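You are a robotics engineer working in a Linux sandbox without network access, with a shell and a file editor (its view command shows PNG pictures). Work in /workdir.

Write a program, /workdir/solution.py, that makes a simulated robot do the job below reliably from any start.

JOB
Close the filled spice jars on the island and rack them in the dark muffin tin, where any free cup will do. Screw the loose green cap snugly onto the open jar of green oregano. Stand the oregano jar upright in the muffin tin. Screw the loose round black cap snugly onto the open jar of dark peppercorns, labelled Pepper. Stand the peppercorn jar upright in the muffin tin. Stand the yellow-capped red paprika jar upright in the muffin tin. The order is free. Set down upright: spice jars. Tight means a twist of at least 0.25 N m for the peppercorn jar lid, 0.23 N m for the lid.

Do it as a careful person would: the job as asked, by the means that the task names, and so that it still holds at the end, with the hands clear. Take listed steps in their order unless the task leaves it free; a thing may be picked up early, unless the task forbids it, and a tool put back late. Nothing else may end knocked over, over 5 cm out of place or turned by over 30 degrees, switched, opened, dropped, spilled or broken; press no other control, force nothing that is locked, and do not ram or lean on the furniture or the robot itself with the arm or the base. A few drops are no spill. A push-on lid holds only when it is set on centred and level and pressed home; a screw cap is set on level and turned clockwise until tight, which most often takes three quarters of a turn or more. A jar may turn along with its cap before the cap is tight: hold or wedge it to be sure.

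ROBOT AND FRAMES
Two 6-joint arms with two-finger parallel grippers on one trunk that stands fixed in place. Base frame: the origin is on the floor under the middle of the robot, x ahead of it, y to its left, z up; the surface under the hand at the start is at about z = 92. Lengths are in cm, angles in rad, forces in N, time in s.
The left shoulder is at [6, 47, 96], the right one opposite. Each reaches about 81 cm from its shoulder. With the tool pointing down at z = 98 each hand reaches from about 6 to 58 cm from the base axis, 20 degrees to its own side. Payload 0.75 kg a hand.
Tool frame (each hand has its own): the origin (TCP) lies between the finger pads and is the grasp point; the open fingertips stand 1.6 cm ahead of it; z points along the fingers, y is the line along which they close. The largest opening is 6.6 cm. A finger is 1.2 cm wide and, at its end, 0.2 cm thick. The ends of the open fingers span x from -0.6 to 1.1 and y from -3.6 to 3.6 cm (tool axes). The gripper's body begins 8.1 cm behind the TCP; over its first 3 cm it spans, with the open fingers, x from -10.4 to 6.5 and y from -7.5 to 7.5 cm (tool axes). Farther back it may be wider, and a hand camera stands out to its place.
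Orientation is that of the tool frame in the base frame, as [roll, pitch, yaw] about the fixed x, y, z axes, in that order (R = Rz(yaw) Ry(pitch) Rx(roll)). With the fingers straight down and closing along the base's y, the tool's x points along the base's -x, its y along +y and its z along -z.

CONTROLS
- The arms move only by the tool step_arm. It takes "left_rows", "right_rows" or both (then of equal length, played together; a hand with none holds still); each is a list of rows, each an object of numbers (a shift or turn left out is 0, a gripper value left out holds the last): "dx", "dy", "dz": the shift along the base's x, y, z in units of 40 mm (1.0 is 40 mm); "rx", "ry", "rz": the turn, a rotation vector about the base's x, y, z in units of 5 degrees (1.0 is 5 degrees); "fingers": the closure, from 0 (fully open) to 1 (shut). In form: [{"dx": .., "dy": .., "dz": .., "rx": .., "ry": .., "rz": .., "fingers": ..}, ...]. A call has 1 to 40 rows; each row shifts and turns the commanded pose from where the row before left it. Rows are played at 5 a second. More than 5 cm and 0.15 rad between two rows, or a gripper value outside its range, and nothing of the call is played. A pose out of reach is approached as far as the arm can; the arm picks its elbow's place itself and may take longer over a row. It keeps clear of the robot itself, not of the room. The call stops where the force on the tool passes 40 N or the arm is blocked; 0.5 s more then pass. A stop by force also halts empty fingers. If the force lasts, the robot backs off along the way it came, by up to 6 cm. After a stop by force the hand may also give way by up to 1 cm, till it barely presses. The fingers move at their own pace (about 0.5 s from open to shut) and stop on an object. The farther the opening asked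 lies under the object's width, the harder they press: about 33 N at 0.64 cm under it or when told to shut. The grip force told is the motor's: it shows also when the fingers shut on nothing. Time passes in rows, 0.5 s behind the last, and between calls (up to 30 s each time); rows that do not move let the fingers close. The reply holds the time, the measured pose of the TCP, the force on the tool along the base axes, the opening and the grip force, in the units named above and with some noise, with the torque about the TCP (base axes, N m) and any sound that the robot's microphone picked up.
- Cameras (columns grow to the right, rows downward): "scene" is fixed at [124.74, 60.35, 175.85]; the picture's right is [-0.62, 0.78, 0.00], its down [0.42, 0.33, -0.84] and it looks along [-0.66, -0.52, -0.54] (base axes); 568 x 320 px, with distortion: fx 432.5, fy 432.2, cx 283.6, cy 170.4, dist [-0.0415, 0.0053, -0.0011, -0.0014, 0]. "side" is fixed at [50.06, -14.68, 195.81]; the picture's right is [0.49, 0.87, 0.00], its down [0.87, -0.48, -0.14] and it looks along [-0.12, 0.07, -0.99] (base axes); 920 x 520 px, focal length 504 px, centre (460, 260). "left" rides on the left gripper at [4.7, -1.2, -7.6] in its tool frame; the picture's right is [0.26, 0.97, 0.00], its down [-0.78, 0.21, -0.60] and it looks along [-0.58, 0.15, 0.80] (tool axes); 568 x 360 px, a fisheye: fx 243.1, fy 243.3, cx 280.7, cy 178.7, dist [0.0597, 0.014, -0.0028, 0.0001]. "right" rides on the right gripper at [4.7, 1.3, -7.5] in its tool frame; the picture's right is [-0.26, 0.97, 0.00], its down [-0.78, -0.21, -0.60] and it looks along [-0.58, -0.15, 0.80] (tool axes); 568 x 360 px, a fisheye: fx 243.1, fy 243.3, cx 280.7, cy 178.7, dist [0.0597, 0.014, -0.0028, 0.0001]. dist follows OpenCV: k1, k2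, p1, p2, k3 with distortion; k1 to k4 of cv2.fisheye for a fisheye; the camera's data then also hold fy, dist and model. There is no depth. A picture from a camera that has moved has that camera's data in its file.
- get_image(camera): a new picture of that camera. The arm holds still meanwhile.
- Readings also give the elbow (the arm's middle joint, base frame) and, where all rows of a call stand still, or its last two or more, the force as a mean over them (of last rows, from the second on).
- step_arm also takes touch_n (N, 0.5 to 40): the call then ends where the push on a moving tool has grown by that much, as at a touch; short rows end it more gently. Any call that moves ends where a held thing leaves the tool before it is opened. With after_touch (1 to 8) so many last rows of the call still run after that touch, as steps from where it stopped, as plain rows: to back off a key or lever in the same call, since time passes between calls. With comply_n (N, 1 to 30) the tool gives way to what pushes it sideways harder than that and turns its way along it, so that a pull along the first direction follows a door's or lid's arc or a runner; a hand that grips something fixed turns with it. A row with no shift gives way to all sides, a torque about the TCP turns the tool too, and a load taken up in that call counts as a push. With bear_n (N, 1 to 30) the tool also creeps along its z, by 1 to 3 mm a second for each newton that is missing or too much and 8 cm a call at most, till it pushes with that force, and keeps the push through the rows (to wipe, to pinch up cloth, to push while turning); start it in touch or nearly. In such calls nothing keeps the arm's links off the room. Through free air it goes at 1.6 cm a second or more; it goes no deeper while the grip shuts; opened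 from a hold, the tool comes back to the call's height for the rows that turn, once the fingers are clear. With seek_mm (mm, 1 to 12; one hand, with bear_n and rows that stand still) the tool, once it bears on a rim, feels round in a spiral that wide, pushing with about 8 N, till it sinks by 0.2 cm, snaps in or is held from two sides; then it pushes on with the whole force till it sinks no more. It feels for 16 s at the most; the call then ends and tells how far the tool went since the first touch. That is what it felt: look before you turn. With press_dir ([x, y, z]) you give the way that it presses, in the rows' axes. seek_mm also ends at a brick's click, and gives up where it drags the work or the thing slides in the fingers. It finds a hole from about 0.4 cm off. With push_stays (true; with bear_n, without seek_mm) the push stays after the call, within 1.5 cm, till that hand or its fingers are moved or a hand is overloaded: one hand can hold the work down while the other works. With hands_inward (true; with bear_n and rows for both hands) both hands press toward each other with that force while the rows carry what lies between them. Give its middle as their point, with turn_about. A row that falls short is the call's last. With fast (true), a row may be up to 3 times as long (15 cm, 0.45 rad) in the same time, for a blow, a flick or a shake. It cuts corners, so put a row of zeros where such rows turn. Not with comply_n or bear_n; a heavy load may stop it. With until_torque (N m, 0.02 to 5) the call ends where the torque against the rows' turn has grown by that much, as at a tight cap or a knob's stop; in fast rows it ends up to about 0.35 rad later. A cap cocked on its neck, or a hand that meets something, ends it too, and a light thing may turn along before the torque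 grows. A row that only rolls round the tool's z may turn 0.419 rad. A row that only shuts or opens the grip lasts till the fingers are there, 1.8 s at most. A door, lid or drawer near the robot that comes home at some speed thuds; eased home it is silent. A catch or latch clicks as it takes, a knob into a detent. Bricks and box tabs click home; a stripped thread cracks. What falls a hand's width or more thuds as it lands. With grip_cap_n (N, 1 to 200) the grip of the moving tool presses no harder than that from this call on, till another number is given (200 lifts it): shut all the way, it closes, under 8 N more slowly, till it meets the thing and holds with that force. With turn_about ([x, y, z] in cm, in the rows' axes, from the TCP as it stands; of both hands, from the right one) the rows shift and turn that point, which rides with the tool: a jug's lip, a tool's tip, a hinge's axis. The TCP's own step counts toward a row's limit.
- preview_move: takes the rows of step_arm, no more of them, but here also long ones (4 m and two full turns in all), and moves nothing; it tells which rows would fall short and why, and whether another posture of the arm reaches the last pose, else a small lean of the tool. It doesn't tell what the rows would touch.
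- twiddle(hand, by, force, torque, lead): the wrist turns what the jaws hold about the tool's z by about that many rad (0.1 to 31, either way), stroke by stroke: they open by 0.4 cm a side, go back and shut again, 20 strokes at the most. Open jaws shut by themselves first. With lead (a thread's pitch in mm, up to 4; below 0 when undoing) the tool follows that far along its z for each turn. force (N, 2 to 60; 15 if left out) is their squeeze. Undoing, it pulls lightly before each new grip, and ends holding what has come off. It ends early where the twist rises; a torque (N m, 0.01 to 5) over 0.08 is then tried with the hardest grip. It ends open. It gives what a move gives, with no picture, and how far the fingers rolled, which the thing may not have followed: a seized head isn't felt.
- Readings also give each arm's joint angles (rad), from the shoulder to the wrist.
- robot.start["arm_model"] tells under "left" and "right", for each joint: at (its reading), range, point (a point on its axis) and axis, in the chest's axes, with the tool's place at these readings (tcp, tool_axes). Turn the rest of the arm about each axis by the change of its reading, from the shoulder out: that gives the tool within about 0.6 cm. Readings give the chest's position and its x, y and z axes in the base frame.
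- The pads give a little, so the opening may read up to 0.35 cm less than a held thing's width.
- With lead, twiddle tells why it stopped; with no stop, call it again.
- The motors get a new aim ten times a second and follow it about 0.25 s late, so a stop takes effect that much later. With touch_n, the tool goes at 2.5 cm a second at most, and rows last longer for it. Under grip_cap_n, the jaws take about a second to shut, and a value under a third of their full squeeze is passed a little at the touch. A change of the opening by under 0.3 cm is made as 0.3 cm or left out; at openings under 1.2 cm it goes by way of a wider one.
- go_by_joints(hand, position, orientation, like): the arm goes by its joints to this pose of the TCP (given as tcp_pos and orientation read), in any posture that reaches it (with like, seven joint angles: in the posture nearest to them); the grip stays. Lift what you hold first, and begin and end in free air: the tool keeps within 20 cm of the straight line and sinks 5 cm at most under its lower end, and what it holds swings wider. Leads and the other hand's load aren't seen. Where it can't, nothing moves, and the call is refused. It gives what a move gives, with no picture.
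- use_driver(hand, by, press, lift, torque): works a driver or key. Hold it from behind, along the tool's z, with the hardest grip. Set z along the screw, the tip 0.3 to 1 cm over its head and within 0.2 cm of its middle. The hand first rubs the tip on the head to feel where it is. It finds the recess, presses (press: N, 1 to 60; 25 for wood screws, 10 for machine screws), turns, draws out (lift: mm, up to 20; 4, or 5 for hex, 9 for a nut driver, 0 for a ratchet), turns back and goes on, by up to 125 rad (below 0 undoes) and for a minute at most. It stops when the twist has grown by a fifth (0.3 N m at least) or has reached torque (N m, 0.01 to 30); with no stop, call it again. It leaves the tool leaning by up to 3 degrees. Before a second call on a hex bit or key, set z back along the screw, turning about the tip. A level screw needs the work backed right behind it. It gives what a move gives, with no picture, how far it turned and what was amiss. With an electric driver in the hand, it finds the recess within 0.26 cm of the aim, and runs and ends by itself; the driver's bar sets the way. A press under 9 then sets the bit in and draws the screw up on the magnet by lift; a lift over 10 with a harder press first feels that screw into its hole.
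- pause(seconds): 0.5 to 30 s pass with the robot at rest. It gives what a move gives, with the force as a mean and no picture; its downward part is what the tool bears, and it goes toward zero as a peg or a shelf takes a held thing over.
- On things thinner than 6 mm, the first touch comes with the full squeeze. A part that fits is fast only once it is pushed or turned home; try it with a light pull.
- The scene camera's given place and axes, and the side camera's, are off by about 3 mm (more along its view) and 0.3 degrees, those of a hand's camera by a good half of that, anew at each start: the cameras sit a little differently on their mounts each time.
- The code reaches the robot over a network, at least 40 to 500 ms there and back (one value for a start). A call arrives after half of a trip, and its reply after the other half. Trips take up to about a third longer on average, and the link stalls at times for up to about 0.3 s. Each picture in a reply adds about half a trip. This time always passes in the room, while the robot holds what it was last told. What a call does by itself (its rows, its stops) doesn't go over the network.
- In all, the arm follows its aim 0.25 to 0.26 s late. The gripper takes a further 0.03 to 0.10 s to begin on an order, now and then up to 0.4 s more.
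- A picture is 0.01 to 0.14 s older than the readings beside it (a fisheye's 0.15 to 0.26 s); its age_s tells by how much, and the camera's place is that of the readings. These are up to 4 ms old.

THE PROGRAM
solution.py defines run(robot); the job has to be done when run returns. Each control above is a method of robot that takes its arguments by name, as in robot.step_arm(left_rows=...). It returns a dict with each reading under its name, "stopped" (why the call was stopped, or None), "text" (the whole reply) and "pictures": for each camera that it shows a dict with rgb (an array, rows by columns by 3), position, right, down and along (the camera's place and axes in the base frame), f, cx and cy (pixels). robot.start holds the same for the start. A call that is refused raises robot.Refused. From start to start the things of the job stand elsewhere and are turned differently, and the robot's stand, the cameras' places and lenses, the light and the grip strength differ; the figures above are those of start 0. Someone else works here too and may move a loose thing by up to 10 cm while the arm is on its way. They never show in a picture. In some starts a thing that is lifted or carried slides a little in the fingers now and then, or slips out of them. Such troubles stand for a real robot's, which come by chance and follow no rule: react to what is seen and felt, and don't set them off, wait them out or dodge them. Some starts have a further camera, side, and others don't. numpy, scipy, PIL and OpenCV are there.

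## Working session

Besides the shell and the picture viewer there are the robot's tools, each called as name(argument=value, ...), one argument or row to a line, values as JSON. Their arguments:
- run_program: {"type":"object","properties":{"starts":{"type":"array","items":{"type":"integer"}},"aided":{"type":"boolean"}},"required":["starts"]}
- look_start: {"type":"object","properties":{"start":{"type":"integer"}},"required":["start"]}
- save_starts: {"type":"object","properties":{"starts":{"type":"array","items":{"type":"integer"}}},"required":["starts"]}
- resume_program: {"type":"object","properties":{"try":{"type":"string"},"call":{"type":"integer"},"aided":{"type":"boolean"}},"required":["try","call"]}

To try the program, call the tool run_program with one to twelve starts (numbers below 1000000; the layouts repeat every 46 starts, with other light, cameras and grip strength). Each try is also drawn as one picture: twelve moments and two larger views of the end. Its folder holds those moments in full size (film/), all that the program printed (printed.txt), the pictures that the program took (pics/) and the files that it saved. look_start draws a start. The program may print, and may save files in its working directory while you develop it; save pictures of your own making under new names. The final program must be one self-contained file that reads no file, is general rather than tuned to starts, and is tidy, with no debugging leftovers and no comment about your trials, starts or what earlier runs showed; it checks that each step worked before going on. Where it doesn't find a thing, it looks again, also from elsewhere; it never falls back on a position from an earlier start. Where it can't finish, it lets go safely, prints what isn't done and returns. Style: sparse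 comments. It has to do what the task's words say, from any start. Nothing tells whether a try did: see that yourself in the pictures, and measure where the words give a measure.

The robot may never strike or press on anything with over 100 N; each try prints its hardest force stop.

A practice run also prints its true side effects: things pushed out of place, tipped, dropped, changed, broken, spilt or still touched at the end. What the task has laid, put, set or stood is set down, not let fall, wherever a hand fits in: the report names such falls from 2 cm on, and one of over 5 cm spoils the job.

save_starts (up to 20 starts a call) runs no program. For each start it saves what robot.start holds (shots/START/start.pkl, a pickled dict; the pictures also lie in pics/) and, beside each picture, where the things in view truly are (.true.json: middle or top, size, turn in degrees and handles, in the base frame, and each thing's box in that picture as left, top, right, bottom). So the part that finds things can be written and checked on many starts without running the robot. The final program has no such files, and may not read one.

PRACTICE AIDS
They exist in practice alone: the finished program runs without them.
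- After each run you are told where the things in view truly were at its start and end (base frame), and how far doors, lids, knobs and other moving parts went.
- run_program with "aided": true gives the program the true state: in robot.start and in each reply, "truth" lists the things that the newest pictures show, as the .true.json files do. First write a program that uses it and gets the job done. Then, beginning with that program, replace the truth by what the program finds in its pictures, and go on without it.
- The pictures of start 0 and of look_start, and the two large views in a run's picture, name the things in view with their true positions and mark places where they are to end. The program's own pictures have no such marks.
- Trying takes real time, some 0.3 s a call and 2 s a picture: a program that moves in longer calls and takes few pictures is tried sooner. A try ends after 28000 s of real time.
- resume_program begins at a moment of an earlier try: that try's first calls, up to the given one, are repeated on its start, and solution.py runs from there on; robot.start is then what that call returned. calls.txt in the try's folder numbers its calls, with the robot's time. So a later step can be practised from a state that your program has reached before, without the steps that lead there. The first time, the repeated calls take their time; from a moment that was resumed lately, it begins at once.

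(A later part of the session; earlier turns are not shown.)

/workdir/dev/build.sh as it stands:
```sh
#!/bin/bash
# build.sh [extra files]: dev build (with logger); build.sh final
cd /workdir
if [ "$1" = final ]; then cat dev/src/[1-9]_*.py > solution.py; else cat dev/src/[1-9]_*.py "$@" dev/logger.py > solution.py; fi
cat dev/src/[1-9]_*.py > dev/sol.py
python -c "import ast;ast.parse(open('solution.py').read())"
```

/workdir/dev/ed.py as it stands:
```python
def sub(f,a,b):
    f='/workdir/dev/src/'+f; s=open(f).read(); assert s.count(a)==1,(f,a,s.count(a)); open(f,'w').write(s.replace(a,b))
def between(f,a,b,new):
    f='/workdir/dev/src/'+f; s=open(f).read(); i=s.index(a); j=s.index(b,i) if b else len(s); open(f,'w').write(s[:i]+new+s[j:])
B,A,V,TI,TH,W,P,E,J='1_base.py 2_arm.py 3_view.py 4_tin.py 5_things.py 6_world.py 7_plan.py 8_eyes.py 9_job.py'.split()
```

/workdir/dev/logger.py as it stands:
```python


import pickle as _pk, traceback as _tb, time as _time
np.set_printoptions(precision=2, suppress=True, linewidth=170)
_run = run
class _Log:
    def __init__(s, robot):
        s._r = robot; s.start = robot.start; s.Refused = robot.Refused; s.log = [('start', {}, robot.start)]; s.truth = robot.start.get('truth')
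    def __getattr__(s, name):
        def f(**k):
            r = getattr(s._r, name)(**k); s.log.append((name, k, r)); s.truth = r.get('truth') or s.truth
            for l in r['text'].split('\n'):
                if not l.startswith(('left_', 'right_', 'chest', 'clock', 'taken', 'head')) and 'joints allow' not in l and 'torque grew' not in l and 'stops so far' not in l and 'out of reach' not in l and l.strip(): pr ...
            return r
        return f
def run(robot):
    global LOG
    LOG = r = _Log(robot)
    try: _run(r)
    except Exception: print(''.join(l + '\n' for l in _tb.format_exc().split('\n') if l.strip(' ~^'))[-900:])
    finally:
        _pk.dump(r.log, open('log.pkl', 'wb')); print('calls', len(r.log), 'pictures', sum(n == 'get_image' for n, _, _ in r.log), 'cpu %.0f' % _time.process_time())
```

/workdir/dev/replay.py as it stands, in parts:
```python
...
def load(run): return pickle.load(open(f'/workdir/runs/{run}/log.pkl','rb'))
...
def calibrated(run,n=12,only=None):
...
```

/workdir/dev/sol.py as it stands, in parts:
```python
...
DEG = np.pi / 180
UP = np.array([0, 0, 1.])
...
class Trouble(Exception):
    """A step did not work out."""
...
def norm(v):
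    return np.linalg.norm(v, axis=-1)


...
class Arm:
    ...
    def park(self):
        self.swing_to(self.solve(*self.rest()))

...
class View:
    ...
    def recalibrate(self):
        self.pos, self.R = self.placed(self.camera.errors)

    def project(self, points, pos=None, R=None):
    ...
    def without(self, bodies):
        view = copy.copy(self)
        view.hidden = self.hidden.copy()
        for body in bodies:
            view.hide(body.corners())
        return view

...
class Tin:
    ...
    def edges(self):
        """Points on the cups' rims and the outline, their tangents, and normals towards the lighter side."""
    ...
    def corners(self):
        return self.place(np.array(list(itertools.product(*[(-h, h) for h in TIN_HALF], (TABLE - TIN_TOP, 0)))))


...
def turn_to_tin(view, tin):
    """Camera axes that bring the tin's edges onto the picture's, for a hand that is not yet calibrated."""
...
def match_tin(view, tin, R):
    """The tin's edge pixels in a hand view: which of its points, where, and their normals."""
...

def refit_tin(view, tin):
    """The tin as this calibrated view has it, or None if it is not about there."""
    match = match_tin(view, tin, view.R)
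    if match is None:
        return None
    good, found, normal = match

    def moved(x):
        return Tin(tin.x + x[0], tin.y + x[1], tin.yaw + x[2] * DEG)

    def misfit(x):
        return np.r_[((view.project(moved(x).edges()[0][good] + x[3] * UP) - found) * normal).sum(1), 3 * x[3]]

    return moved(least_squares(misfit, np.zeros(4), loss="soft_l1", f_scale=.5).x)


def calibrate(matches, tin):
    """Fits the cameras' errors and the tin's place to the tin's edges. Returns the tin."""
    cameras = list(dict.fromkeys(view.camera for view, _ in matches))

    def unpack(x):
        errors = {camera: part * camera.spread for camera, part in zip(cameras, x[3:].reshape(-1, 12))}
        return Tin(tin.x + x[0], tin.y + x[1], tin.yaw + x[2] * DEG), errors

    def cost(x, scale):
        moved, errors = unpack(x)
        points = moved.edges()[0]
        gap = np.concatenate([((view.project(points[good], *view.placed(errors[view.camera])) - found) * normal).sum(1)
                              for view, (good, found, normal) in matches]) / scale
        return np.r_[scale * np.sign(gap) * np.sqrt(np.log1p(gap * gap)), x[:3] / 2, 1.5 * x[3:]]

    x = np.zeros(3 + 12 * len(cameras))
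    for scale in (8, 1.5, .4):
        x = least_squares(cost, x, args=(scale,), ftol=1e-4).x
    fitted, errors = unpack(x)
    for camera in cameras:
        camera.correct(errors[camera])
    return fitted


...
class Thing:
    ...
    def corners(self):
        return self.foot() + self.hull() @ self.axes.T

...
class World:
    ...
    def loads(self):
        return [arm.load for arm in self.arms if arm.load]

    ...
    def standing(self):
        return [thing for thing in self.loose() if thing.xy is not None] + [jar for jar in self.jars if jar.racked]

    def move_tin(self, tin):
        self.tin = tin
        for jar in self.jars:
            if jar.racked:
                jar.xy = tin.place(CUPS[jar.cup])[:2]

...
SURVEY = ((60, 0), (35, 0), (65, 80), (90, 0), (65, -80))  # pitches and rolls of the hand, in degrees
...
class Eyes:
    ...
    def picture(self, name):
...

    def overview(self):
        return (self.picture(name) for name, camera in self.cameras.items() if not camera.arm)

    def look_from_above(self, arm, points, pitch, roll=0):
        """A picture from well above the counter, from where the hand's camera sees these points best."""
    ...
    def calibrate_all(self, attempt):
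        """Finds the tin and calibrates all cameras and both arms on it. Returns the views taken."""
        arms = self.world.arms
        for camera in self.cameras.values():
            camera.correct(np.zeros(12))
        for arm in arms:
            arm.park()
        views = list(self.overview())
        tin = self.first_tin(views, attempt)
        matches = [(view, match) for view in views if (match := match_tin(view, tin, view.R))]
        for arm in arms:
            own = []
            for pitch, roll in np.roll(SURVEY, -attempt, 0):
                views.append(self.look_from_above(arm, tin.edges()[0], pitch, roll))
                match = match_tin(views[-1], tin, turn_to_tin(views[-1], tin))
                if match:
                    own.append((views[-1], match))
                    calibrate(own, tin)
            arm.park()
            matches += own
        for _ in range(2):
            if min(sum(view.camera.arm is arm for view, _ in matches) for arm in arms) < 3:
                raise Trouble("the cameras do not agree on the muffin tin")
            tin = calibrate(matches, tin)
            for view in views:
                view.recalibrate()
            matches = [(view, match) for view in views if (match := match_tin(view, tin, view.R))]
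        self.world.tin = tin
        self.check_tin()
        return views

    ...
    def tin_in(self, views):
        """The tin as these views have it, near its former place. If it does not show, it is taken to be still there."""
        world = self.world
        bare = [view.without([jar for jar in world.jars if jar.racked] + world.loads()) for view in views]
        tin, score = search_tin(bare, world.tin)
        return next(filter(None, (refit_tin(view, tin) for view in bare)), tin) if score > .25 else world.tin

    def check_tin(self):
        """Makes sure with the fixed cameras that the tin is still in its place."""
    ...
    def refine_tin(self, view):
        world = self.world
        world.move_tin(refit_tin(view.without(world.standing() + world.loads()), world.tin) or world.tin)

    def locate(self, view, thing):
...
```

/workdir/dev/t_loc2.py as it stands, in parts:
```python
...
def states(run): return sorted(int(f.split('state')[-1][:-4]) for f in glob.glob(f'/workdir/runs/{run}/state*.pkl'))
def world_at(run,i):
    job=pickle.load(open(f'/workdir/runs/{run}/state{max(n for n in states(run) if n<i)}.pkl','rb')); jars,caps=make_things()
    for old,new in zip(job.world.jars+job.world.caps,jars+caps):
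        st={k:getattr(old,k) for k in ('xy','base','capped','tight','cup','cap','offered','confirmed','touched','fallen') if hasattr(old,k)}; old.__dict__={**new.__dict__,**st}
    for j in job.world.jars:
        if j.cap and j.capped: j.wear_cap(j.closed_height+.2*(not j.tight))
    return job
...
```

View /tmp/m1.png

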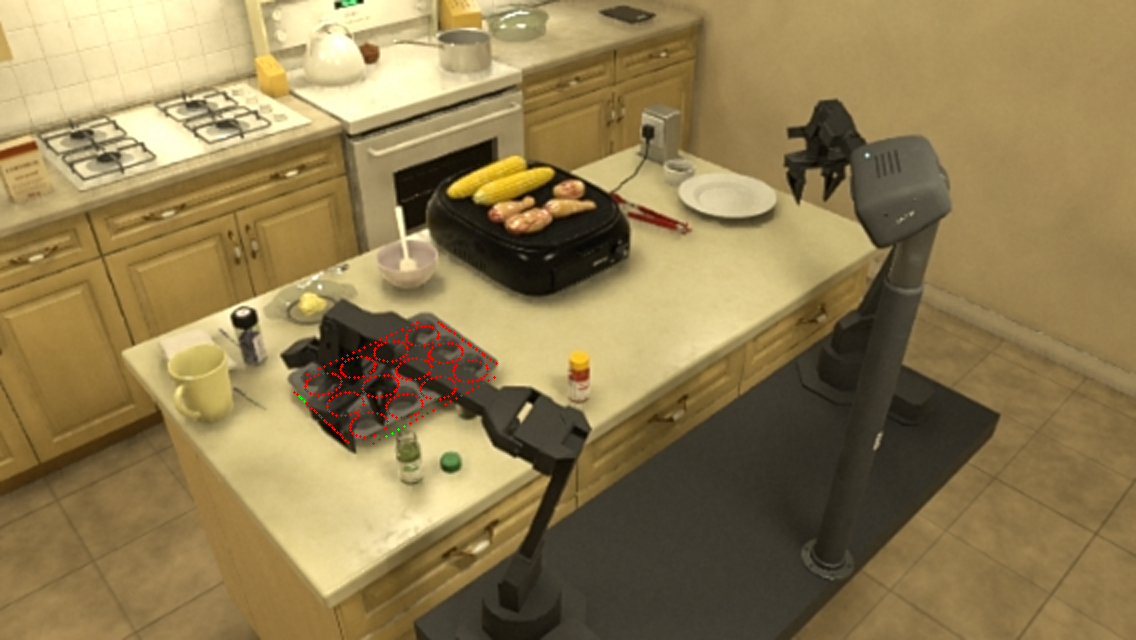

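```bash
cd /workdir/dev; python3 - <<'EOF'
import sys; sys.path.insert(0,'/workdir/dev')
from ed import *
between(TI,'def refit_tin(view, tin):','def calibrate(matches, tin):','''def match_all(views, tin):
    return [(view, match) for view in views if (match := match_tin(view, tin, view.R))]


def refit_tin(views, tin):
    """The tin as these calibrated views have it, if it is about there."""
    matches = match_all(views, tin)

    def moved(x):
        return Tin(tin.x + x[0], tin.y + x[1], tin.yaw + x[2] * DEG)

    def misfit(x):
        points = moved(x).edges()[0] + x[3] * UP
        gaps = [((view.project(points[good]) - found) * normal).sum(1) for view, (good, found, normal) in matches]
        return np.concatenate([*gaps, 3 * x[3:]])

    return moved(least_squares(misfit, np.zeros(4), loss="soft_l1", f_scale=.5).x) if matches else tin


''')
sub(E,'''    def overview(self):
        return (self.picture(name) for name, camera in self.cameras.items() if not camera.arm)
''','''    def overview(self, skip=()):
        return (self.picture(name) for name, camera in self.cameras.items() if not camera.arm and camera not in skip)
''')
between(E,'''        matches = [(view, match) for view in views if (match := match_tin(view, tin, view.R))]
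        for arm in arms:''','''        self.world.tin = tin
        self.check_tin()''','''        matches = match_all(views, tin)
        for arm in arms:
            own = []
            for pitch, roll in np.roll(SURVEY, -attempt, 0):
                views.append(self.look_from_above(arm, tin.edges()[0], pitch, roll))
                match = match_tin(views[-1], tin, turn_to_tin(views[-1], tin))
                if match:
                    own.append((views[-1], match))
                    calibrate(own, tin)
                unblocked = match_all(self.overview(skip=[view.camera for view, _ in matches]), tin)
                matches += unblocked  # a parked arm may have hidden the tin from a fixed camera
                views += [view for view, _ in unblocked]
            arm.park()
            matches += own
        for _ in range(2):
            if min(sum(view.camera.arm is arm for view, _ in matches) for arm in arms) < 3:
                raise Trouble("the cameras do not agree on the muffin tin")
            tin = calibrate(matches, tin)
            for view in views:
                view.recalibrate()
            matches = match_all(views, tin)
''')
sub(E,'''        return next(filter(None, (refit_tin(view, tin) for view in bare)), tin) if score > .25 else world.tin
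''','''        return refit_tin(bare, tin) if score > .25 else world.tin
''')
sub(E,'''        world.move_tin(refit_tin(view.without(world.standing() + world.loads()), world.tin) or world.tin)
''','''        world.move_tin(refit_tin([view.without(world.standing() + world.loads())], world.tin))
''')
EOF
cat src/[1-9]_*.py > sol.py; sed -n '/def calibrate_all/,/def survey/p' src/8_eyes.py
cat > /tmp/t22.py <<'EOF'
# replays tin_in on the logged pictures
import sys; sys.path.insert(0,'/workdir/dev')
from t_loc2 import *
for run in sys.argv[1:]:
    rows=[(int(w[0][1:]),int(w[2]),float(w[3])) for w in map(str.split,open(f'/workdir/runs/{run}/details.txt')) if w[1]=='tin']
    rows=[r for r in rows if r[0]>min(states(run)) and (r[1]>1 or r[2]>1)][:14]
    L=load(run); pics=[i for i,l in enumerate(L) if l[0]=='get_image']; del L
    need={i:[k for k in pics if k<=i][-n:] for i,n,_ in rows}
    L,tin,arms,cams,V=calibrated(run,only={k for ks in need.values() for k in ks}); out=[]
    for i,n,old in rows:
        job=world_at(run,i); job.world.move_tin(tin); t=job.eyes.tin_in([V[k] for k in need[i]])
        out.append('#%d n%d %.1f>%.1f'%(i,n,old,norm(t.corners()-tin.corners()).max()))
    print(run,'; '.join(out),flush=True); del L,V
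EOF
(ulimit -v 2500000; timeout 550 python3 /tmp/t22.py 037_start212 037_start201 037_start218 037_start215 033_start203 032_start44 032_start36 032_start1)
```

```text
    def calibrate_all(self, attempt):
        """Finds the tin and calibrates all cameras and both arms on it. Returns the views taken."""
        arms = self.world.arms
        for camera in self.cameras.values():
            camera.correct(np.zeros(12))
        for arm in arms:
            arm.park()
        views = list(self.overview())
        tin = self.first_tin(views, attempt)
        matches = match_all(views, tin)
        for arm in arms:
            own = []
            for pitch, roll in np.roll(SURVEY, -attempt, 0):
                views.append(self.look_from_above(arm, tin.edges()[0], pitch, roll))
                match = match_tin(views[-1], tin, turn_to_tin(views[-1], tin))
                if match:
                    own.append((views[-1], match))
                    calibrate(own, tin)
                unblocked = match_all(self.overview(skip=[view.camera for view, _ in matches]), tin)
                matches += unblocked  # a parked arm may have hidden the tin from a fixed camera
                views += [view for view, _ in unblocked]
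            arm.park()
            matches += own
        for _ in range(2):
            if min(sum(view.camera.arm is arm for view, _ in matches) for arm in arms) < 3:
                raise Trouble("the cameras do not agree on the muffin tin")
            tin = calibrate(matches, tin)
            for view in views:
                view.recalibrate()
            matches = match_all(views, tin)
        self.world.tin = tin
        self.check_tin()
        return views

    def survey(self, attempt):
037_start212 #68 n1 1.6>1.6; #71 n1 1.5>1.5; #74 n1 1.5>1.5; #77 n1 1.6>1.6; #80 n1 1.4>1.4; #83 n1 1.3>1.3; #86 n1 1.5>1.5; #89 n1 1.8>1.8; #90 n2 1.6>0.2; #121 n8 1.6>0.1; #136 n1 2.1>1.9; #137 n2 2.1>0.2; #162 n6 2.1>0.1; #177 n1 2.2>2.1
037_start201 
037_start218 #487 n8 0.2>0.1
037_start215 #496 n8 0.7>0.1
033_start203 
032_start44 #64 n1 7.9>0.3; #94 n7 0.0>0.1
032_start36 #227 n7 0.5>0.5; #571 n5 0.3>0.5; #639 n7 0.0>0.5; #699 n5 0.0>0.5; #734 n7 0.0>0.4; #756 n5 0.0>0.6; #791 n7 0.0>0.5; #813 n5 0.0>0.6; #848 n7 0.0>0.4; #870 n5 0.0>0.6; #905 n7 0.0>0.5; #927 n5 0.0>0.5; #952 n7 0.1>0.5; #974 n5 0.1>0.5
032_start1 #396 n7 0.6>0.2
```

```bash
cd /workdir; cp -r dev/src dev/src_v8; dev/build.sh dev/trace.py
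```

```text
(no output)
```

run_program(
  starts=[206,212,221,222,223,224,225,226,227,228,229,230],
)

```text
start 206: the program ran to its end; ended at 765 s after 552 calls; force stops 0; side effects: none; picture: runs/038_start206/film.png
truly, at the start (base frame, cm): spice jar middle [41.6, 18.9, 97.0], turned 73.0 degrees; muffin tin middle [67.4, 15.3, 93.6], turned -87.0 degrees; peppercorn jar middle [47.4, -1.8, 98.1], turned 172.0 degrees; spice jar middle [43.6, -15.1, 97.0], turned -83.0 degrees; lid middle [40.5, 11.0, 92.9], turned -90.0 degrees; peppercorn jar lid middle [40.5, -3.0, 93.1], turned -90.0 degrees; grill dial middle [60.7, -51.3, 97.3], turned to 0.0 degrees (shut 0.0, open 230.0); lid middle [43.6, -15.1, 101.4], turned -83.0 degrees; left island drawer middle [46.4, 21.0, 77.6], slid to 0.0 (shut 0.0, open 37.0); middle island drawer middle [46.4, -33.0, 77.6], slid to 0.0 (shut 0.0, open 37.0)
truly, at the end (base frame, cm): spice jar middle [59.9, 2.9, 97.4], turned -72.0 degrees; muffin tin middle [67.4, 15.3, 93.6], turned -87.0 degrees; peppercorn jar middle [59.3, 10.8, 98.5], turned 91.0 degrees; spice jar middle [58.5, 26.8, 97.4], turned -31.0 degrees; grill dial middle [60.7, -51.3, 97.3], turned to 0.0 degrees (shut 0.0, open 230.0); lid middle [58.5, 26.8, 101.8], turned -31.0 degrees
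truly, parts that move: grill dial turns from 0 (shut) to 230 (open) degrees: 0 at the start, 0 to 0 on the way, 0 at the end; left island drawer slides from 0 (shut) to 370 (open) mm: 0 at the start, 0 to 0 on the way, 0 at the end; middle island drawer slides from 0 (shut) to 370 (open) mm: 0 at the start, 0 to 0 on the way, 0 at the end
#51 papR60>36,-10 #80 papL48=11 #146 Clore S #175 Tlore !#200 Setback: the green cap is not on the oregano jar.
#230 Tlore #290 oreL36=2 #351 pepR60>38,-12 #392 Crpep S #422 Trpep #464 pepL48=5 !#525 Setback: the peppercorn jar cannot be made out in its cup.
All three jars are closed and racked.
calls 553 pictures 165 cpu 50

start 212: the program ran to its end; ended at 833 s after 463 calls; force stops 0; side effects: none; picture: runs/038_start212/film.png
truly, at the start (base frame, cm): spice jar middle [37.2, 46.0, 97.0], turned -119.0 degrees; muffin tin middle [62.0, 33.0, 93.6], turned -90.0 degrees; peppercorn jar middle [44.1, 28.1, 98.1], turned 118.0 degrees; spice jar middle [33.3, 8.9, 97.0], turned -101.0 degrees; lid middle [35.0, 39.0, 92.9], turned -90.0 degrees; peppercorn jar lid middle [35.0, 25.0, 93.1], turned -90.0 degrees; lid middle [33.3, 8.9, 101.4], turned -101.0 degrees; grill dial middle [60.7, -31.3, 97.3], turned to 0.0 degrees (shut 0.0, open 230.0)
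truly, at the end (base frame, cm): spice jar middle [53.8, 37.0, 97.4], turned 95.0 degrees; muffin tin middle [62.0, 33.0, 93.6], turned -90.0 degrees; peppercorn jar middle [53.7, 21.0, 98.5], turned 35.0 degrees; spice jar middle [53.8, 45.0, 97.4], turned -48.0 degrees; lid middle [53.8, 45.0, 101.8], turned -48.0 degrees; lid middle [53.8, 37.0, 101.8], turned -47.0 degrees
truly, parts that move: grill dial turns from 0 (shut) to 230 (open) degrees: 0 at the start, 0 to 0 on the way, 0 at the end; right island drawer slides from 0 (shut) to 370 (open) mm: 0 at the start, 0 to 0 on the way, 0 at the end; left island drawer slides from 0 (shut) to 370 (open) mm: 0 at the start, 0 to 0 on the way, 0 at the end; middle island drawer slides from 0 (shut) to 370 (open) mm: 0 at the start, 0 to 0 on the way, 0 at the end
#52 papL60=11 #124 Clore S #153 oreL60>32,18 #193 Tlore #236 oreL90=8 #294 Clpep S #328 pepL60>38,22 #362 Tlpep #409 pepL60=2 All three jars are closed and racked.
calls 464 pictures 153 cpu 41

start 221: the program ran to its end; ended at 634 s after 475 calls; force stops 0; side effects: none; picture: runs/038_start221/film.png
truly, at the start (base frame, cm): spice jar middle [37.5, 19.7, 97.0], turned -7.0 degrees; muffin tin middle [62.1, -0.4, 93.6], turned 17.0 degrees; peppercorn jar middle [35.1, 4.1, 98.1], turned -76.0 degrees; spice jar middle [45.2, -25.0, 97.0], turned 100.0 degrees; peppercorn jar lid middle [32.6, -3.0, 93.1], turned -90.0 degrees; lid middle [32.6, 11.0, 92.9], turned -90.0 degrees; lid middle [45.2, -25.0, 101.4], turned 100.0 degrees; left island drawer middle [51.4, 21.0, 77.6], slid to 0.0 (shut 0.0, open 37.0)
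truly, at the end (base frame, cm): spice jar middle [48.2, 4.2, 97.4], turned -97.0 degrees; muffin tin middle [62.2, -0.1, 93.6], turned 18.0 degrees; peppercorn jar middle [53.4, -11.7, 98.5], turned -175.0 degrees; spice jar middle [50.9, -3.8, 97.4], turned 116.0 degrees; grill dial middle [65.7, -51.3, 97.3], turned to 0.0 degrees (shut 0.0, open 230.0)
truly, parts that move: left island drawer slides from 0 (shut) to 370 (open) mm: 0 at the start, 0 to 0 on the way, 0 at the end; grill dial turns from 0 (shut) to 230 (open) degrees: 0 at the start, 0 to 0 on the way, 0 at the end; middle island drawer slides from 0 (shut) to 370 (open) mm: 0 at the start, 0 to 0 on the way, 0 at the end
#51 papR60=1 #124 Clore S #159 pepR60>40,-14 #217 Tlore #265 oreL60=2 #325 Crpep S #356 Trpep #400 pepR60=0 ~2.9 ~2.8 All three jars are closed and racked.
calls 476 pictures 164 cpu 42

start 222: the program ran to its end; ended at 584 s after 438 calls; force stops 0; side effects: none; picture: runs/038_start222/film.png
truly, at the start (base frame, cm): spice jar middle [39.7, 31.3, 97.0], turned 109.0 degrees; muffin tin middle [65.5, 10.4, 93.6], turned 98.0 degrees; peppercorn jar middle [43.5, 7.8, 98.1], turned 61.0 degrees; spice jar middle [44.8, -10.9, 97.0], turned -41.0 degrees; lid middle [35.0, 20.0, 92.9], turned -90.0 degrees; peppercorn jar lid middle [35.0, 6.0, 93.1], turned -90.0 degrees; grill dial middle [60.7, -51.3, 97.3], turned to 0.0 degrees (shut 0.0, open 230.0); lid middle [44.8, -10.9, 101.4], turned -41.0 degrees; middle island drawer middle [46.4, -33.0, 77.6], slid to 0.0 (shut 0.0, open 37.0)
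truly, at the end (base frame, cm): spice jar middle [56.6, 13.3, 97.4], turned -2.0 degrees; muffin tin middle [65.5, 10.4, 93.6], turned 98.0 degrees; peppercorn jar middle [55.6, 21.2, 98.6], turned -44.0 degrees; spice jar middle [58.9, -2.5, 97.4], turned -44.0 degrees
truly, parts that move: grill dial turns from 0 (shut) to 230 (open) degrees: 0 at the start, 0 to 0 on the way, 0 at the end; middle island drawer slides from 0 (shut) to 370 (open) mm: 0 at the start, 0 to 0 on the way, 0 at the end; left island drawer slides from 0 (shut) to 370 (open) mm: 0 at the start, 0 to 0 on the way, 0 at the end
#51 papR26=2 #98 Clore s S #135 oreL60>32,24 #164 Tlore #210 oreL60=8 #269 pepL60>40,14 #299 Clpep S #328 Tlpep #381 pepL60=11 All three jars are closed and racked.
calls 439 pictures 130 cpu 32

start 223: the program ran to its end; ended at 728 s after 479 calls; force stops 0; side effects: none; picture: runs/038_start223/film.png
truly, at the start (base frame, cm): spice jar middle [48.6, -19.6, 97.0], turned -117.0 degrees; muffin tin middle [68.3, -15.6, 93.6], turned 86.0 degrees; peppercorn jar middle [50.7, -43.6, 98.1], turned -125.0 degrees; spice jar middle [44.9, -56.9, 97.0], turned -52.0 degrees; peppercorn jar lid middle [35.0, -32.3, 93.1], turned -90.0 degrees; lid middle [44.9, -56.9, 101.4], turned -52.0 degrees; lid middle [35.0, -18.3, 92.9], turned -90.0 degrees; middle island drawer middle [46.3, -53.0, 77.6], slid to 0.0 (shut 0.0, open 37.0)
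truly, at the end (base frame, cm): spice jar middle [60.4, -11.1, 97.4], turned 165.0 degrees; muffin tin middle [68.3, -15.6, 93.6], turned 86.0 degrees; peppercorn jar middle [60.8, -3.1, 98.6], turned 168.0 degrees; spice jar middle [59.3, -27.0, 97.4], turned -17.0 degrees; grill dial middle [60.7, -71.3, 97.3], turned to 0.0 degrees (shut 0.0, open 230.0); middle island drawer middle [46.3, -53.0, 77.6], slid to 0.0 (shut 0.0, open 37.0)
truly, parts that move: middle island drawer slides from 0 (shut) to 370 (open) mm: 0 at the start, 0 to 0 on the way, 0 at the end; grill dial turns from 0 (shut) to 230 (open) degrees: 0 at the start, 0 to 0 on the way, 0 at the end; left island drawer slides from 0 (shut) to 370 (open) mm: 0 at the start, 0 to 0 on the way, 0 at the end
#51 papR75=2 #113 Crpep S #141 pepR60>30,-24 #180 Trpep #227 pepR36=11 #291 oreR60>46,-20 #317 Crore S #345 oreR60>42,-20 #375 Trore #416 oreR36=8 All three jars are closed and racked.
calls 480 pictures 153 cpu 43

start 224: the program ran to its end; ended at 685 s after 431 calls; force stops 0; side effects: none; picture: runs/038_start224/film.png
truly, at the start (base frame, cm): spice jar middle [35.6, 24.0, 97.0], turned 94.0 degrees; muffin tin middle [66.0, 9.7, 93.6], turned -101.0 degrees; peppercorn jar middle [34.3, -7.8, 98.1], turned 17.0 degrees; spice jar middle [49.9, -21.4, 97.0], turned 60.0 degrees; lid middle [35.0, 16.0, 92.9], turned -90.0 degrees; peppercorn jar lid middle [35.0, 2.0, 93.1], turned -90.0 degrees; lid middle [49.9, -21.4, 101.4], turned 60.0 degrees; left island drawer middle [46.4, 31.0, 77.6], slid to 0.0 (shut 0.0, open 37.0); middle island drawer middle [46.4, -23.0, 77.6], slid to 0.0 (shut 0.0, open 37.0)
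truly, at the end (base frame, cm): spice jar middle [58.7, 15.0, 97.4], turned 25.0 degrees; muffin tin middle [66.0, 9.6, 93.6], turned -101.0 degrees; peppercorn jar middle [60.2, 23.0, 98.5], turned -57.0 degrees; spice jar middle [55.5, -0.6, 97.4], turned 78.0 degrees; grill dial middle [60.7, -41.3, 97.3], turned to 0.0 degrees (shut 0.0, open 230.0)
truly, parts that move: left island drawer slides from 0 (shut) to 370 (open) mm: 0 at the start, 0 to 0 on the way, 0 at the end; middle island drawer slides from 0 (shut) to 370 (open) mm: 0 at the start, 0 to 0 on the way, 0 at the end; grill dial turns from 0 (shut) to 230 (open) degrees: 0 at the start, 0 to 0 on the way, 0 at the end
#51 papR36=2 ~0.5 #119 Clore s S #160 Tlore #206 oreL60=8 #264 blaL78>32,0 #290 Crpep S #322 Trpep #366 pepL60=11 All three jars are closed and racked.
calls 432 pictures 129 cpu 33

start 225: the program ran to its end; ended at 802 s after 486 calls; force stops 0; side effects: none; picture: runs/038_start225/film.png
truly, at the start (base frame, cm): spice jar middle [42.0, 26.1, 97.0], turned 45.0 degrees; muffin tin middle [71.5, 17.5, 93.6], turned -82.0 degrees; peppercorn jar middle [39.2, -2.5, 98.1], turned -104.0 degrees; spice jar middle [42.7, -13.0, 97.0], turned -59.0 degrees; lid middle [40.0, 19.3, 92.9], turned -90.0 degrees; peppercorn jar lid middle [40.0, 5.3, 93.1], turned -90.0 degrees; lid middle [42.7, -13.0, 101.4], turned -59.0 degrees; grill dial middle [65.7, -46.3, 97.3], turned to 0.0 degrees (shut 0.0, open 230.0)
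truly, at the end (base frame, cm): spice jar middle [62.7, 20.5, 97.4], turned -20.0 degrees; muffin tin middle [71.5, 17.5, 93.6], turned -82.0 degrees; peppercorn jar middle [61.7, 28.3, 98.5], turned -160.0 degrees; spice jar middle [63.7, 12.4, 97.4], turned -61.0 degrees; grill dial middle [65.7, -46.3, 97.3], turned to 0.0 degrees (shut 0.0, open 230.0)
truly, parts that move: grill dial turns from 0 (shut) to 230 (open) degrees: 0 at the start, 0 to 0 on the way, 0 at the end; left island drawer slides from 0 (shut) to 370 (open) mm: 0 at the start, 0 to 0 on the way, 0 at the end; middle island drawer slides from 0 (shut) to 370 (open) mm: 0 at the start, 0 to 0 on the way, 0 at the end
#51 papR60>36,-14 #78 papL36=5 #151 Clore S #180 oreL60>38,22 #207 Tlore #254 oreL36=8 #312 pepL60>36,12 #350 Clpep S #380 Tlpep #424 pepL60=11 All three jars are closed and racked.
calls 487 pictures 149 cpu 36

start 226: the program ran to its end; ended at 696 s after 471 calls; force stops 0; side effects: none; picture: runs/038_start226/film.png
truly, at the start (base frame, cm): spice jar middle [30.7, 13.8, 97.0], turned -106.0 degrees; muffin tin middle [68.3, 12.0, 93.6], turned -88.0 degrees; peppercorn jar middle [42.9, 11.4, 98.1], turned -59.0 degrees; spice jar middle [43.0, -14.6, 97.0], turned -76.0 degrees; lid middle [32.0, 21.0, 92.9], turned -90.0 degrees; peppercorn jar lid middle [32.0, 7.0, 93.1], turned -90.0 degrees; grill dial middle [60.7, -41.3, 97.3], turned to 0.0 degrees (shut 0.0, open 230.0); lid middle [43.0, -14.6, 101.4], turned -76.0 degrees; left island drawer middle [46.4, 31.0, 77.6], slid to 0.0 (shut 0.0, open 37.0)
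truly, at the end (base frame, cm): spice jar middle [60.3, -0.3, 97.4], turned 132.0 degrees; muffin tin middle [68.3, 12.0, 93.6], turned -88.0 degrees; peppercorn jar middle [60.1, 7.6, 98.5], turned -147.0 degrees; spice jar middle [59.5, 23.6, 97.4], turned -42.0 degrees; grill dial middle [60.7, -41.3, 97.3], turned to 0.0 degrees (shut 0.0, open 230.0)
truly, parts that move: grill dial turns from 0 (shut) to 230 (open) degrees: 0 at the start, 0 to 0 on the way, 0 at the end; left island drawer slides from 0 (shut) to 370 (open) mm: 0 at the start, 0 to 0 on the way, 0 at the end; middle island drawer slides from 0 (shut) to 370 (open) mm: 0 at the start, 0 to 0 on the way, 0 at the end
#51 papL26=11 #131 Clore S #162 Tlore #209 oreR36=2 ~1.9 ~1.4 #235 oreR26=2 #299 pepL60>40,14 #331 Clpep S #361 Tlpep #408 pepL36=5 ~1.7 All three jars are closed and racked.
calls 472 pictures 151 cpu 38

start 227: the program ran to its end; ended at 734 s after 527 calls; force stops 0; side effects: none; picture: runs/038_start227/film.png
truly, at the start (base frame, cm): spice jar middle [44.0, 11.1, 97.0], turned 69.0 degrees; muffin tin middle [70.5, 10.3, 93.6], turned -87.0 degrees; peppercorn jar middle [48.5, -6.6, 98.1], turned 56.0 degrees; spice jar middle [44.1, -19.7, 97.0], turned 172.0 degrees; lid middle [44.1, -19.7, 101.4], turned 172.0 degrees; lid middle [40.0, 17.0, 92.9], turned -90.0 degrees; peppercorn jar lid middle [40.0, 3.0, 93.1], turned -90.0 degrees
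truly, at the end (base frame, cm): spice jar middle [61.4, 21.6, 97.4], turned -9.0 degrees; muffin tin middle [70.4, 10.1, 93.6], turned -87.0 degrees; peppercorn jar middle [62.6, -2.3, 98.5], turned -62.0 degrees; spice jar middle [61.8, 13.7, 97.4], turned -142.0 degrees; grill dial middle [65.7, -56.3, 97.3], turned to 0.0 degrees (shut 0.0, open 230.0)
truly, parts that move: grill dial turns from 0 (shut) to 230 (open) degrees: 0 at the start, 0 to 0 on the way, 0 at the end; left island drawer slides from 0 (shut) to 370 (open) mm: 0 at the start, 0 to 0 on the way, 0 at the end; middle island drawer slides from 0 (shut) to 370 (open) mm: 0 at the start, 0 to 0 on the way, 0 at the end
#51 papR60>36,-10 #83 papL48=8 #143 oreL60>36,10 #170 Clore S #201 Tlore #253 oreL60=11 ~0.4 ~0.4 #320 pepR48>36,10 #364 Clpep ~0.5 s S #405 Tlpep #459 pepR26=2 All three jars are closed and racked.
calls 528 pictures 160 cpu 44

start 228: the program ran to its end; ended at 833 s after 589 calls; force stops 0; side effects: none; picture: runs/038_start228/film.png
truly, at the start (base frame, cm): spice jar middle [43.5, 27.2, 97.0], turned 54.0 degrees; muffin tin middle [67.0, 9.9, 93.6], turned -90.0 degrees; peppercorn jar middle [49.2, 8.0, 98.1], turned 142.0 degrees; spice jar middle [55.2, -18.6, 97.0], turned 51.0 degrees; lid middle [40.0, 15.9, 92.9], turned -90.0 degrees; peppercorn jar lid middle [40.0, 1.9, 93.1], turned -90.0 degrees; lid middle [55.2, -18.6, 101.4], turned 51.0 degrees; grill dial middle [65.7, -51.3, 97.3], turned to 0.0 degrees (shut 0.0, open 230.0); left island drawer middle [51.4, 21.0, 77.6], slid to 0.0 (shut 0.0, open 37.0)
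truly, at the end (base frame, cm): spice jar middle [58.8, 22.1, 97.4], turned -44.0 degrees; muffin tin middle [66.8, 10.0, 93.6], turned -91.0 degrees; peppercorn jar middle [58.5, 6.1, 98.5], turned 62.0 degrees; spice jar middle [58.2, -1.9, 97.4], turned 66.0 degrees; grill dial middle [65.7, -51.3, 97.3], turned to 0.0 degrees (shut 0.0, open 230.0)
truly, parts that move: grill dial turns from 0 (shut) to 230 (open) degrees: 0 at the start, 0 to 0 on the way, 0 at the end; left island drawer slides from 0 (shut) to 370 (open) mm: 0 at the start, 0 to 0 on the way, 0 at the end; middle island drawer slides from 0 (shut) to 370 (open) mm: 0 at the start, 0 to 0 on the way, 0 at the end
#51 papR26=2 !#67 Setback: no free way for the right arm.
#98 papR26=2 !#115 Setback: no free way for the right arm.
#140 papR26=2 !#159 Setback: no free way for the right arm.
#192 papR26=2 ~0.5 #249 Clore S #279 oreL60>38,22 #311 Tlore #358 oreL60=11 #419 pepL60>42,16 #458 Clpep S #486 Tlpep #533 pepL48=5 All three jars are closed and racked.
calls 590 pictures 182 cpu 47

start 229: the program ran to its end; ended at 738 s after 535 calls; force stops 1, the hardest at 40 N; side effects: none; picture: runs/038_start229/film.png
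truly, at the start (base frame, cm): spice jar middle [49.4, 25.4, 97.0], turned 26.0 degrees; muffin tin middle [70.0, 15.0, 93.6], turned -90.0 degrees; peppercorn jar middle [50.8, 5.6, 98.1], turned -35.0 degrees; spice jar middle [46.7, -8.9, 97.0], turned 70.0 degrees; lid middle [43.0, 21.0, 92.9], turned -90.0 degrees; peppercorn jar lid middle [43.0, 7.0, 93.1], turned -90.0 degrees; lid middle [46.7, -8.9, 101.4], turned 70.0 degrees; grill dial middle [60.7, -41.3, 97.3], turned to 0.0 degrees (shut 0.0, open 230.0); left island drawer middle [46.4, 31.0, 77.6], slid to 0.0 (shut 0.0, open 37.0)
truly, at the end (base frame, cm): spice jar middle [61.8, 19.1, 97.4], turned -124.0 degrees; muffin tin middle [70.0, 15.0, 93.6], turned -90.0 degrees; peppercorn jar middle [61.7, 27.0, 98.5], turned -118.0 degrees; spice jar middle [61.8, 11.1, 97.4], turned 51.0 degrees; grill dial middle [60.7, -41.3, 97.3], turned to 0.0 degrees (shut 0.0, open 230.0)
truly, parts that move: grill dial turns from 0 (shut) to 230 (open) degrees: 0 at the start, 0 to 0 on the way, 0 at the end; left island drawer slides from 0 (shut) to 370 (open) mm: 0 at the start, 0 to 0 on the way, 0 at the end; middle island drawer slides from 0 (shut) to 370 (open) mm: 0 at the start, 0 to 0 on the way, 0 at the end
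#51 papL36=5    #80 step_arm stopped in row 4 (left hand): the force on the tool passed its limit at 40 
~0.9 #119 Clore S #147 oreL60>42,20 #178 Tlore #247 oreL48=8 ~2.2 #281 oreL48=8 #339 pepL60>42,16 ~2.7 #365 pepL48>42,16 #397 Clpep S #430 Tlpep #475 pepL60=11 All three jars are closed and racked.
calls 536 pictures 165 cpu 40

start 230: the program ran to its end; ended at 598 s after 422 calls; force stops 0; side effects: none; picture: runs/038_start230/film.png
truly, at the start (base frame, cm): spice jar middle [40.9, 16.2, 97.0], turned 44.0 degrees; muffin tin middle [63.3, 3.1, 93.6], turned -97.0 degrees; peppercorn jar middle [38.6, -15.5, 98.1], turned 143.0 degrees; spice jar middle [37.6, -23.7, 97.0], turned 14.0 degrees; lid middle [37.6, -23.7, 101.4], turned 14.0 degrees; lid middle [35.0, 5.0, 92.9], turned -90.0 degrees; peppercorn jar lid middle [35.0, -9.0, 93.1], turned -90.0 degrees; left island drawer middle [46.4, 21.0, 77.6], slid to 0.0 (shut 0.0, open 37.0)
truly, at the end (base frame, cm): spice jar middle [55.6, 8.0, 97.4], turned -14.0 degrees; muffin tin middle [63.4, 3.0, 93.6], turned -98.0 degrees; peppercorn jar middle [56.8, 16.0, 98.5], turned 81.0 degrees; spice jar middle [53.6, -7.8, 97.4], turned 18.0 degrees
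truly, parts that move: left island drawer slides from 0 (shut) to 370 (open) mm: 0 at the start, 0 to 0 on the way, 0 at the end; grill dial turns from 0 (shut) to 230 (open) degrees: 0 at the start, 0 to 0 on the way, 0 at the end; middle island drawer slides from 0 (shut) to 370 (open) mm: 0 at the start, 0 to 0 on the way, 0 at the end
#51 papR60=2 #114 Clore S #147 Tlore #197 oreL60=8 #256 Crpep S #287 Trpep #328 pepR60>32,-10 #358 pepL60=11 All three jars are closed and racked.
calls 423 pictures 133 cpu 35
```

```bash
cd /workdir/runs; echo 206; awk '{n=substr($1,2)+0} n>=175 && n<=292' 038_start206/details.txt | cut -c1-220; echo; echo 228;  awk '{n=substr($1,2)+0} n>=50 && n<=250' 038_start228/details.txt | grep -v -e spot -e place| cut -c1-150; echo 229; awk '{n=substr($1,2)+0} n>=60 && n<=120' 038_start229/details.txt | cut -c1-150; cat ../dev/t_show.py ../dev/t_pics.py
```

```text
206
#178 loc ore d26 shift 0.09 err None 
#181 loc ore d17 shift 0.32 err None 
#184 loc ore d13 shift 0.94 err None 
#187 loc ore d12 shift 0.30 err None 
#196 grasp ore 3.98
#230 tin 8 0.1
#230 spot ore 0.62 [42.6  18.69]
#230 place ore 0.62 [42.6  18.69] None
#230 spot gre 0.05 None
#230 spot pep 0.35 [47.72 -0.9 ]
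#230 place pep 0.35 [47.72 -0.9 ] None
#230 spot bla 0.70 [40.54 -3.67]
#233 loc ore d26 shift 0.28 err None 
#236 loc ore d17 shift 0.08 err None 
#240 loc ore d13 shift 0.94 err None 
#243 loc ore d12 shift 0.20 err None 
#249 grasp ore 4.02
#256 grasp gre 3.73
#263 grasp gre 3.8
#270 grasp gre 3.74
#282 snug 0.61 ['143:-0.02', '134:-0.18', '134:0.33', '133:0.45', '131:0.47', '129:0.55', '126:0.25', '124:0.35', '122:0.32', '120:0.29', '118:0.37', '117:0.55', '115:0.69']

228
#54 loc pap d22 shift 0.07 err None 
#57 loc pap d17 shift 0.08 err None 
#60 loc pap d13 shift 0.03 err None 
#64 grasp pap 4.01
#67 load pap moved 0.00 fit 0.56 foot [ 55.8 -17.9  94.1] t0 None o4.01
#72 load pap moved 0.00 fit 0.56 foot [ 56.1 -17.8  92. ] t0 None o3.98
#98 tin 8 0.1
#101 loc pap d22 shift 0.14 err None 
#104 loc pap d17 shift 0.08 err None 
#107 loc pap d13 shift 0.07 err None 
#112 grasp pap 3.98
#115 load pap moved 0.00 fit 0.55 foot [ 56.1 -17.8  94. ] t0 None o3.98
#120 load pap moved 0.00 fit 0.55 foot [ 56.3 -17.9  92.1] t0 None o3.98
#140 tin 6 0.1
#143 loc pap d23 shift 0.12 err None 
#146 loc pap d17 shift 0.00 err None 
#150 loc pap d13 shift 0.11 err None 
#156 grasp pap 4.05
#159 load pap moved 0.00 fit 0.60 foot [ 55.7 -18.   94. ] t0 None o4.05
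#164 load pap moved 0.00 fit 0.60 foot [ 55.8 -17.7  92.1] t1 None o4.05
#192 tin 8 0.1
#195 loc pap d22 shift 0.30 err None 
#198 loc pap d17 shift 0.00 err None 
#201 loc pap d13 shift 0.05 err None 
#203 grasp pap 4.01
#206 load pap moved 0.00 fit 0.55 foot [ 56.  -17.8  93.5] t1 None o4.01
#207 tin 1 0.2
#209 load pap moved 0.00 fit 0.55 foot [ 57.7 -13.   93.7] t0 None o4.01
#210 tin 1 0.2
#212 load pap moved 0.00 fit 0.55 foot [ 57.7 -11.1  95.1] t0 None o4.01
#213 tin 1 0.2
#215 load pap moved 0.49 fit 0.56 foot [57.6 -9.9 96.4] t0 None o3.91
#216 tin 1 0.2
#218 load pap moved 0.00 fit 0.56 foot [57.8 -9.9 96.7] t0 None o3.91
#219 tin 1 0.2
#221 load pap moved 0.00 fit 0.56 foot [ 58.2 -10.2  96.9] t0 None o3.91
#222 tin 1 0.2
#224 load pap moved 0.00 fit 0.56 foot [58.3 -9.2 96.9] t0 None o3.91
#225 tin 1 0.2
#227 load pap moved 0.00 fit 0.56 foot [58.6 -7.1 96.8] t0 None o3.91
#229 load pap moved 0.00 fit 0.56 foot [58.7 -4.4 96.7] t0 None o3.91
#231 load pap moved 0.00 fit 0.56 foot [58.9 -1.3 96.7] t0 None o3.91
#232 tin 1 0.4
#237 load pap moved 0.00 fit 0.56 foot [58.9 -1.1 94.3] t0 None o3.91
#239 load pap moved 0.00 fit 0.56 foot [58.7 -1.1 93.4] t0 None o3.91
#243 load pap moved 0.00 fit 0.56 foot [59.  -1.2 92.3] t0 None o3.91
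#248 stands pap True 0.74 [1.37 1.2 ] None
229
#60 loc pap d13 shift 0.08 err None 
#69 grasp pap 4.03
#72 load pap moved 0.00 fit 0.60 foot [46.7 -9.1 93.4] t0 None o4.03
#73 tin 1 0.4
#75 load pap moved 0.00 fit 0.60 foot [48.2 -8.4 97.3] t1 None o4.03
#76 tin 1 0.4
#78 load pap moved 0.00 fit 0.60 foot [50.4 -5.  98.4] t6 None o4.03
#79 tin 1 0.5
#81 load pap moved 0.00 fit 0.60 foot [ 50.8  -3.  101.7] t5 None o4.03
#82 tin 1 0.4
#84 load pap moved 0.00 fit 0.60 foot [ 51.7  -1.3 100.7] t7 None o4.03
#85 tin 1 0.4
#87 load pap moved 0.00 fit 0.60 foot [ 53.2   0.7 100.7] t7 None o4.03
#88 tin 1 0.5
#90 load pap moved 0.00 fit 0.60 foot [ 54.7   2.6 100.5] t7 None o4.03
#91 tin 1 0.6
#93 load pap moved 0.00 fit 0.60 foot [ 55.9   4.4 101.7] t5 None o4.03
#95 load pap moved 0.00 fit 0.60 foot [ 57.5   6.9 101.9] t4 None o4.03
#97 load pap moved 0.00 fit 0.60 foot [59.   7.4 99.8] t2 None o4.03
#99 load pap moved 0.00 fit 0.60 foot [60.5  8.5 97.5] t2 None o4.03
#101 load pap moved 0.00 fit 0.60 foot [62.1 10.8 97.2] t0 None o4.03
#102 tin 1 0.3
#107 load pap moved 0.00 fit 0.46 foot [61.8 11.1 94.1] t0 None o4.03
#109 load pap moved 0.00 fit 0.46 foot [61.9 11.1 93.4] t0 None o4.03
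#113 load pap moved 0.92 fit 0.55 foot [61.8 11.6 92.2] t4 None o4.01
#118 stands pap True 0.38 [ 0.54 -0.75] None
# t_show.py run arm from to [names]: readings per call
import sys; sys.path.insert(0,'/workdir/dev')
from events import *
run,a,i0,i1=sys.argv[1],sys.argv[2],int(sys.argv[3]),int(sys.argv[4]); keys=sys.argv[5:]
L=pickle.load(open(f'/workdir/runs/{run}/log.pkl','rb')); TR=tracks(L)
for i in range(i0,min(i1+1,len(L))):
    n,k,r=L[i]
    if 'left_tcp_pos' not in r: print(i,n,k); continue
    rows=k.get(a+'_rows',[])
    print(i,n[:4],len(rows),{x:y for x,y in k.items() if 'rows' not in x} or '','t%.1f'%r['clock'],np.array(r[a+'_tcp_pos']),'F',np.array(r.get(a+'_mean force',r[a+'_ft_force'])).round(0),'o%.2f g%.0f'%(r[a+'_opening'],r[a+'_gripper_force']),*['%s %s t%s'%(key[:6],np.array(t['centre']),t.get('tilt')) for key,t in TR[i].items() if any(key.startswith(x) for x in keys)])
# t_pics.py run:call ... -> sheet of raw pictures
from t_fit import *
ims=[]; cache={}
cols=int(sys.argv[1])
for a in sys.argv[2:]:
    run,i=a.split(':'); L=cache.setdefault(run,None) or load(run); cache[run]=L
    p=list(L[int(i)][2]['pictures'].values())[0]; im=cv2.resize(p['rgb'][:,:,::-1],(568,360)).copy()
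    cv2.putText(im,a[4:],(5,14),0,.5,(0,0,255),1); ims.append(im)
sheet(ims,cols)
```

```bash
cd /workdir/dev; python3 t_show.py 038_start206 right 184 200 | cut -c1-170; python3 t_show.py 038_start206 right 240 252 | cut -c1-170; rm -f /tmp/m1.png; python3 t_pics.py 3 038_start206:184 038_start206:187 038_start206:200 038_start206:240 038_start206:243 038_start206:253
```

```text
184 get_image {'camera': 'right'}
185 step 1  t263.7 [41.7 15.6 97.6] F [-13. -22.   2.] o6.60 g0
186 paus 0 {'seconds': 0.5} t264.8 [41.7 15.7 97.6] F [-13. -20.   1.] o6.60 g0
187 get_image {'camera': 'right'}
188 step 4  t266.3 [43.1 18.5 97. ] F [-19. -21.   2.] o6.60 g0
189 step 1  t267.2 [43.2 18.7 97.3] F [-14. -16.   4.] o6.60 g0
190 step 1  t267.9 [43.5 18.6 97.4] F [16. 17. -2.] o6.60 g0
191 step 1  t268.7 [43.5 18.2 96.5] F [ 9.  9. -6.] o6.60 g0
192 step 1  t269.4 [43.2 18.5 96.9] F [12. 13. -4.] o6.60 g0
193 step 1  t270.3 [43.  18.7 96.8] F [12. 14. -8.] o6.60 g0
194 step 1  t271.1 [43.4 18.4 96.7] F [20. 22. -7.] o6.60 g0
195 step 1  t271.8 [43.4 18.4 96.8] F [16. 18. -7.] o6.60 g0
196 step 2  t273.1 [43.4 18.4 96.9] F [17. 19. -2.] o3.98 g33
197 step 2  t274.0 [43.8 18.1 96.8] F [14. 14.  0.] o3.98 g33
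198 step 0  t278.0 [43.8 18.1 96.9] F [10. 12.  0.] o3.98 g33
199 paus 0 {'seconds': 0.5} t279.0 [43.8 18.1 96.9] F [ 9. 10.  0.] o3.98 g33
200 get_image {'camera': 'left'}
240 get_image {'camera': 'right'}
241 step 1  t351.7 [43.1 14.4 97.5] F [-13. -21.   1.] o6.58 g0
242 paus 0 {'seconds': 0.5} t352.8 [43.1 14.5 97.5] F [-12. -21.   1.] o6.58 g0
243 get_image {'camera': 'right'}
244 step 4  t354.3 [44.5 17.4 96.9] F [-20. -20.   2.] o6.58 g0
245 step 1  t355.1 [44.8 17.3 96.8] F [10. 12. -6.] o6.58 g0
246 step 1  t355.8 [45.  17.1 96.8] F [11. 11. -3.] o6.58 g0
247 step 1  t356.8 [44.8 17.2 96.8] F [ 5.  6. -6.] o6.58 g0
248 step 1  t357.5 [44.6 17.3 96.8] F [-3. -3. -7.] o6.58 g0
249 step 2  t359.2 [44.5 17.4 96.9] F [-4. -3. -2.] o4.02 g33
250 step 2  t360.2 [44.2 17.5 96.9] F [-8. -8.  1.] o4.02 g33
251 step 0  t364.3 [44.2 17.6 97.2] F [-4. -5. -4.] o4.02 g34
252 paus 0 {'seconds': 0.5} t365.4 [44.2 17.6 97.3] F [-5. -4. -4.] o4.02 g33
```

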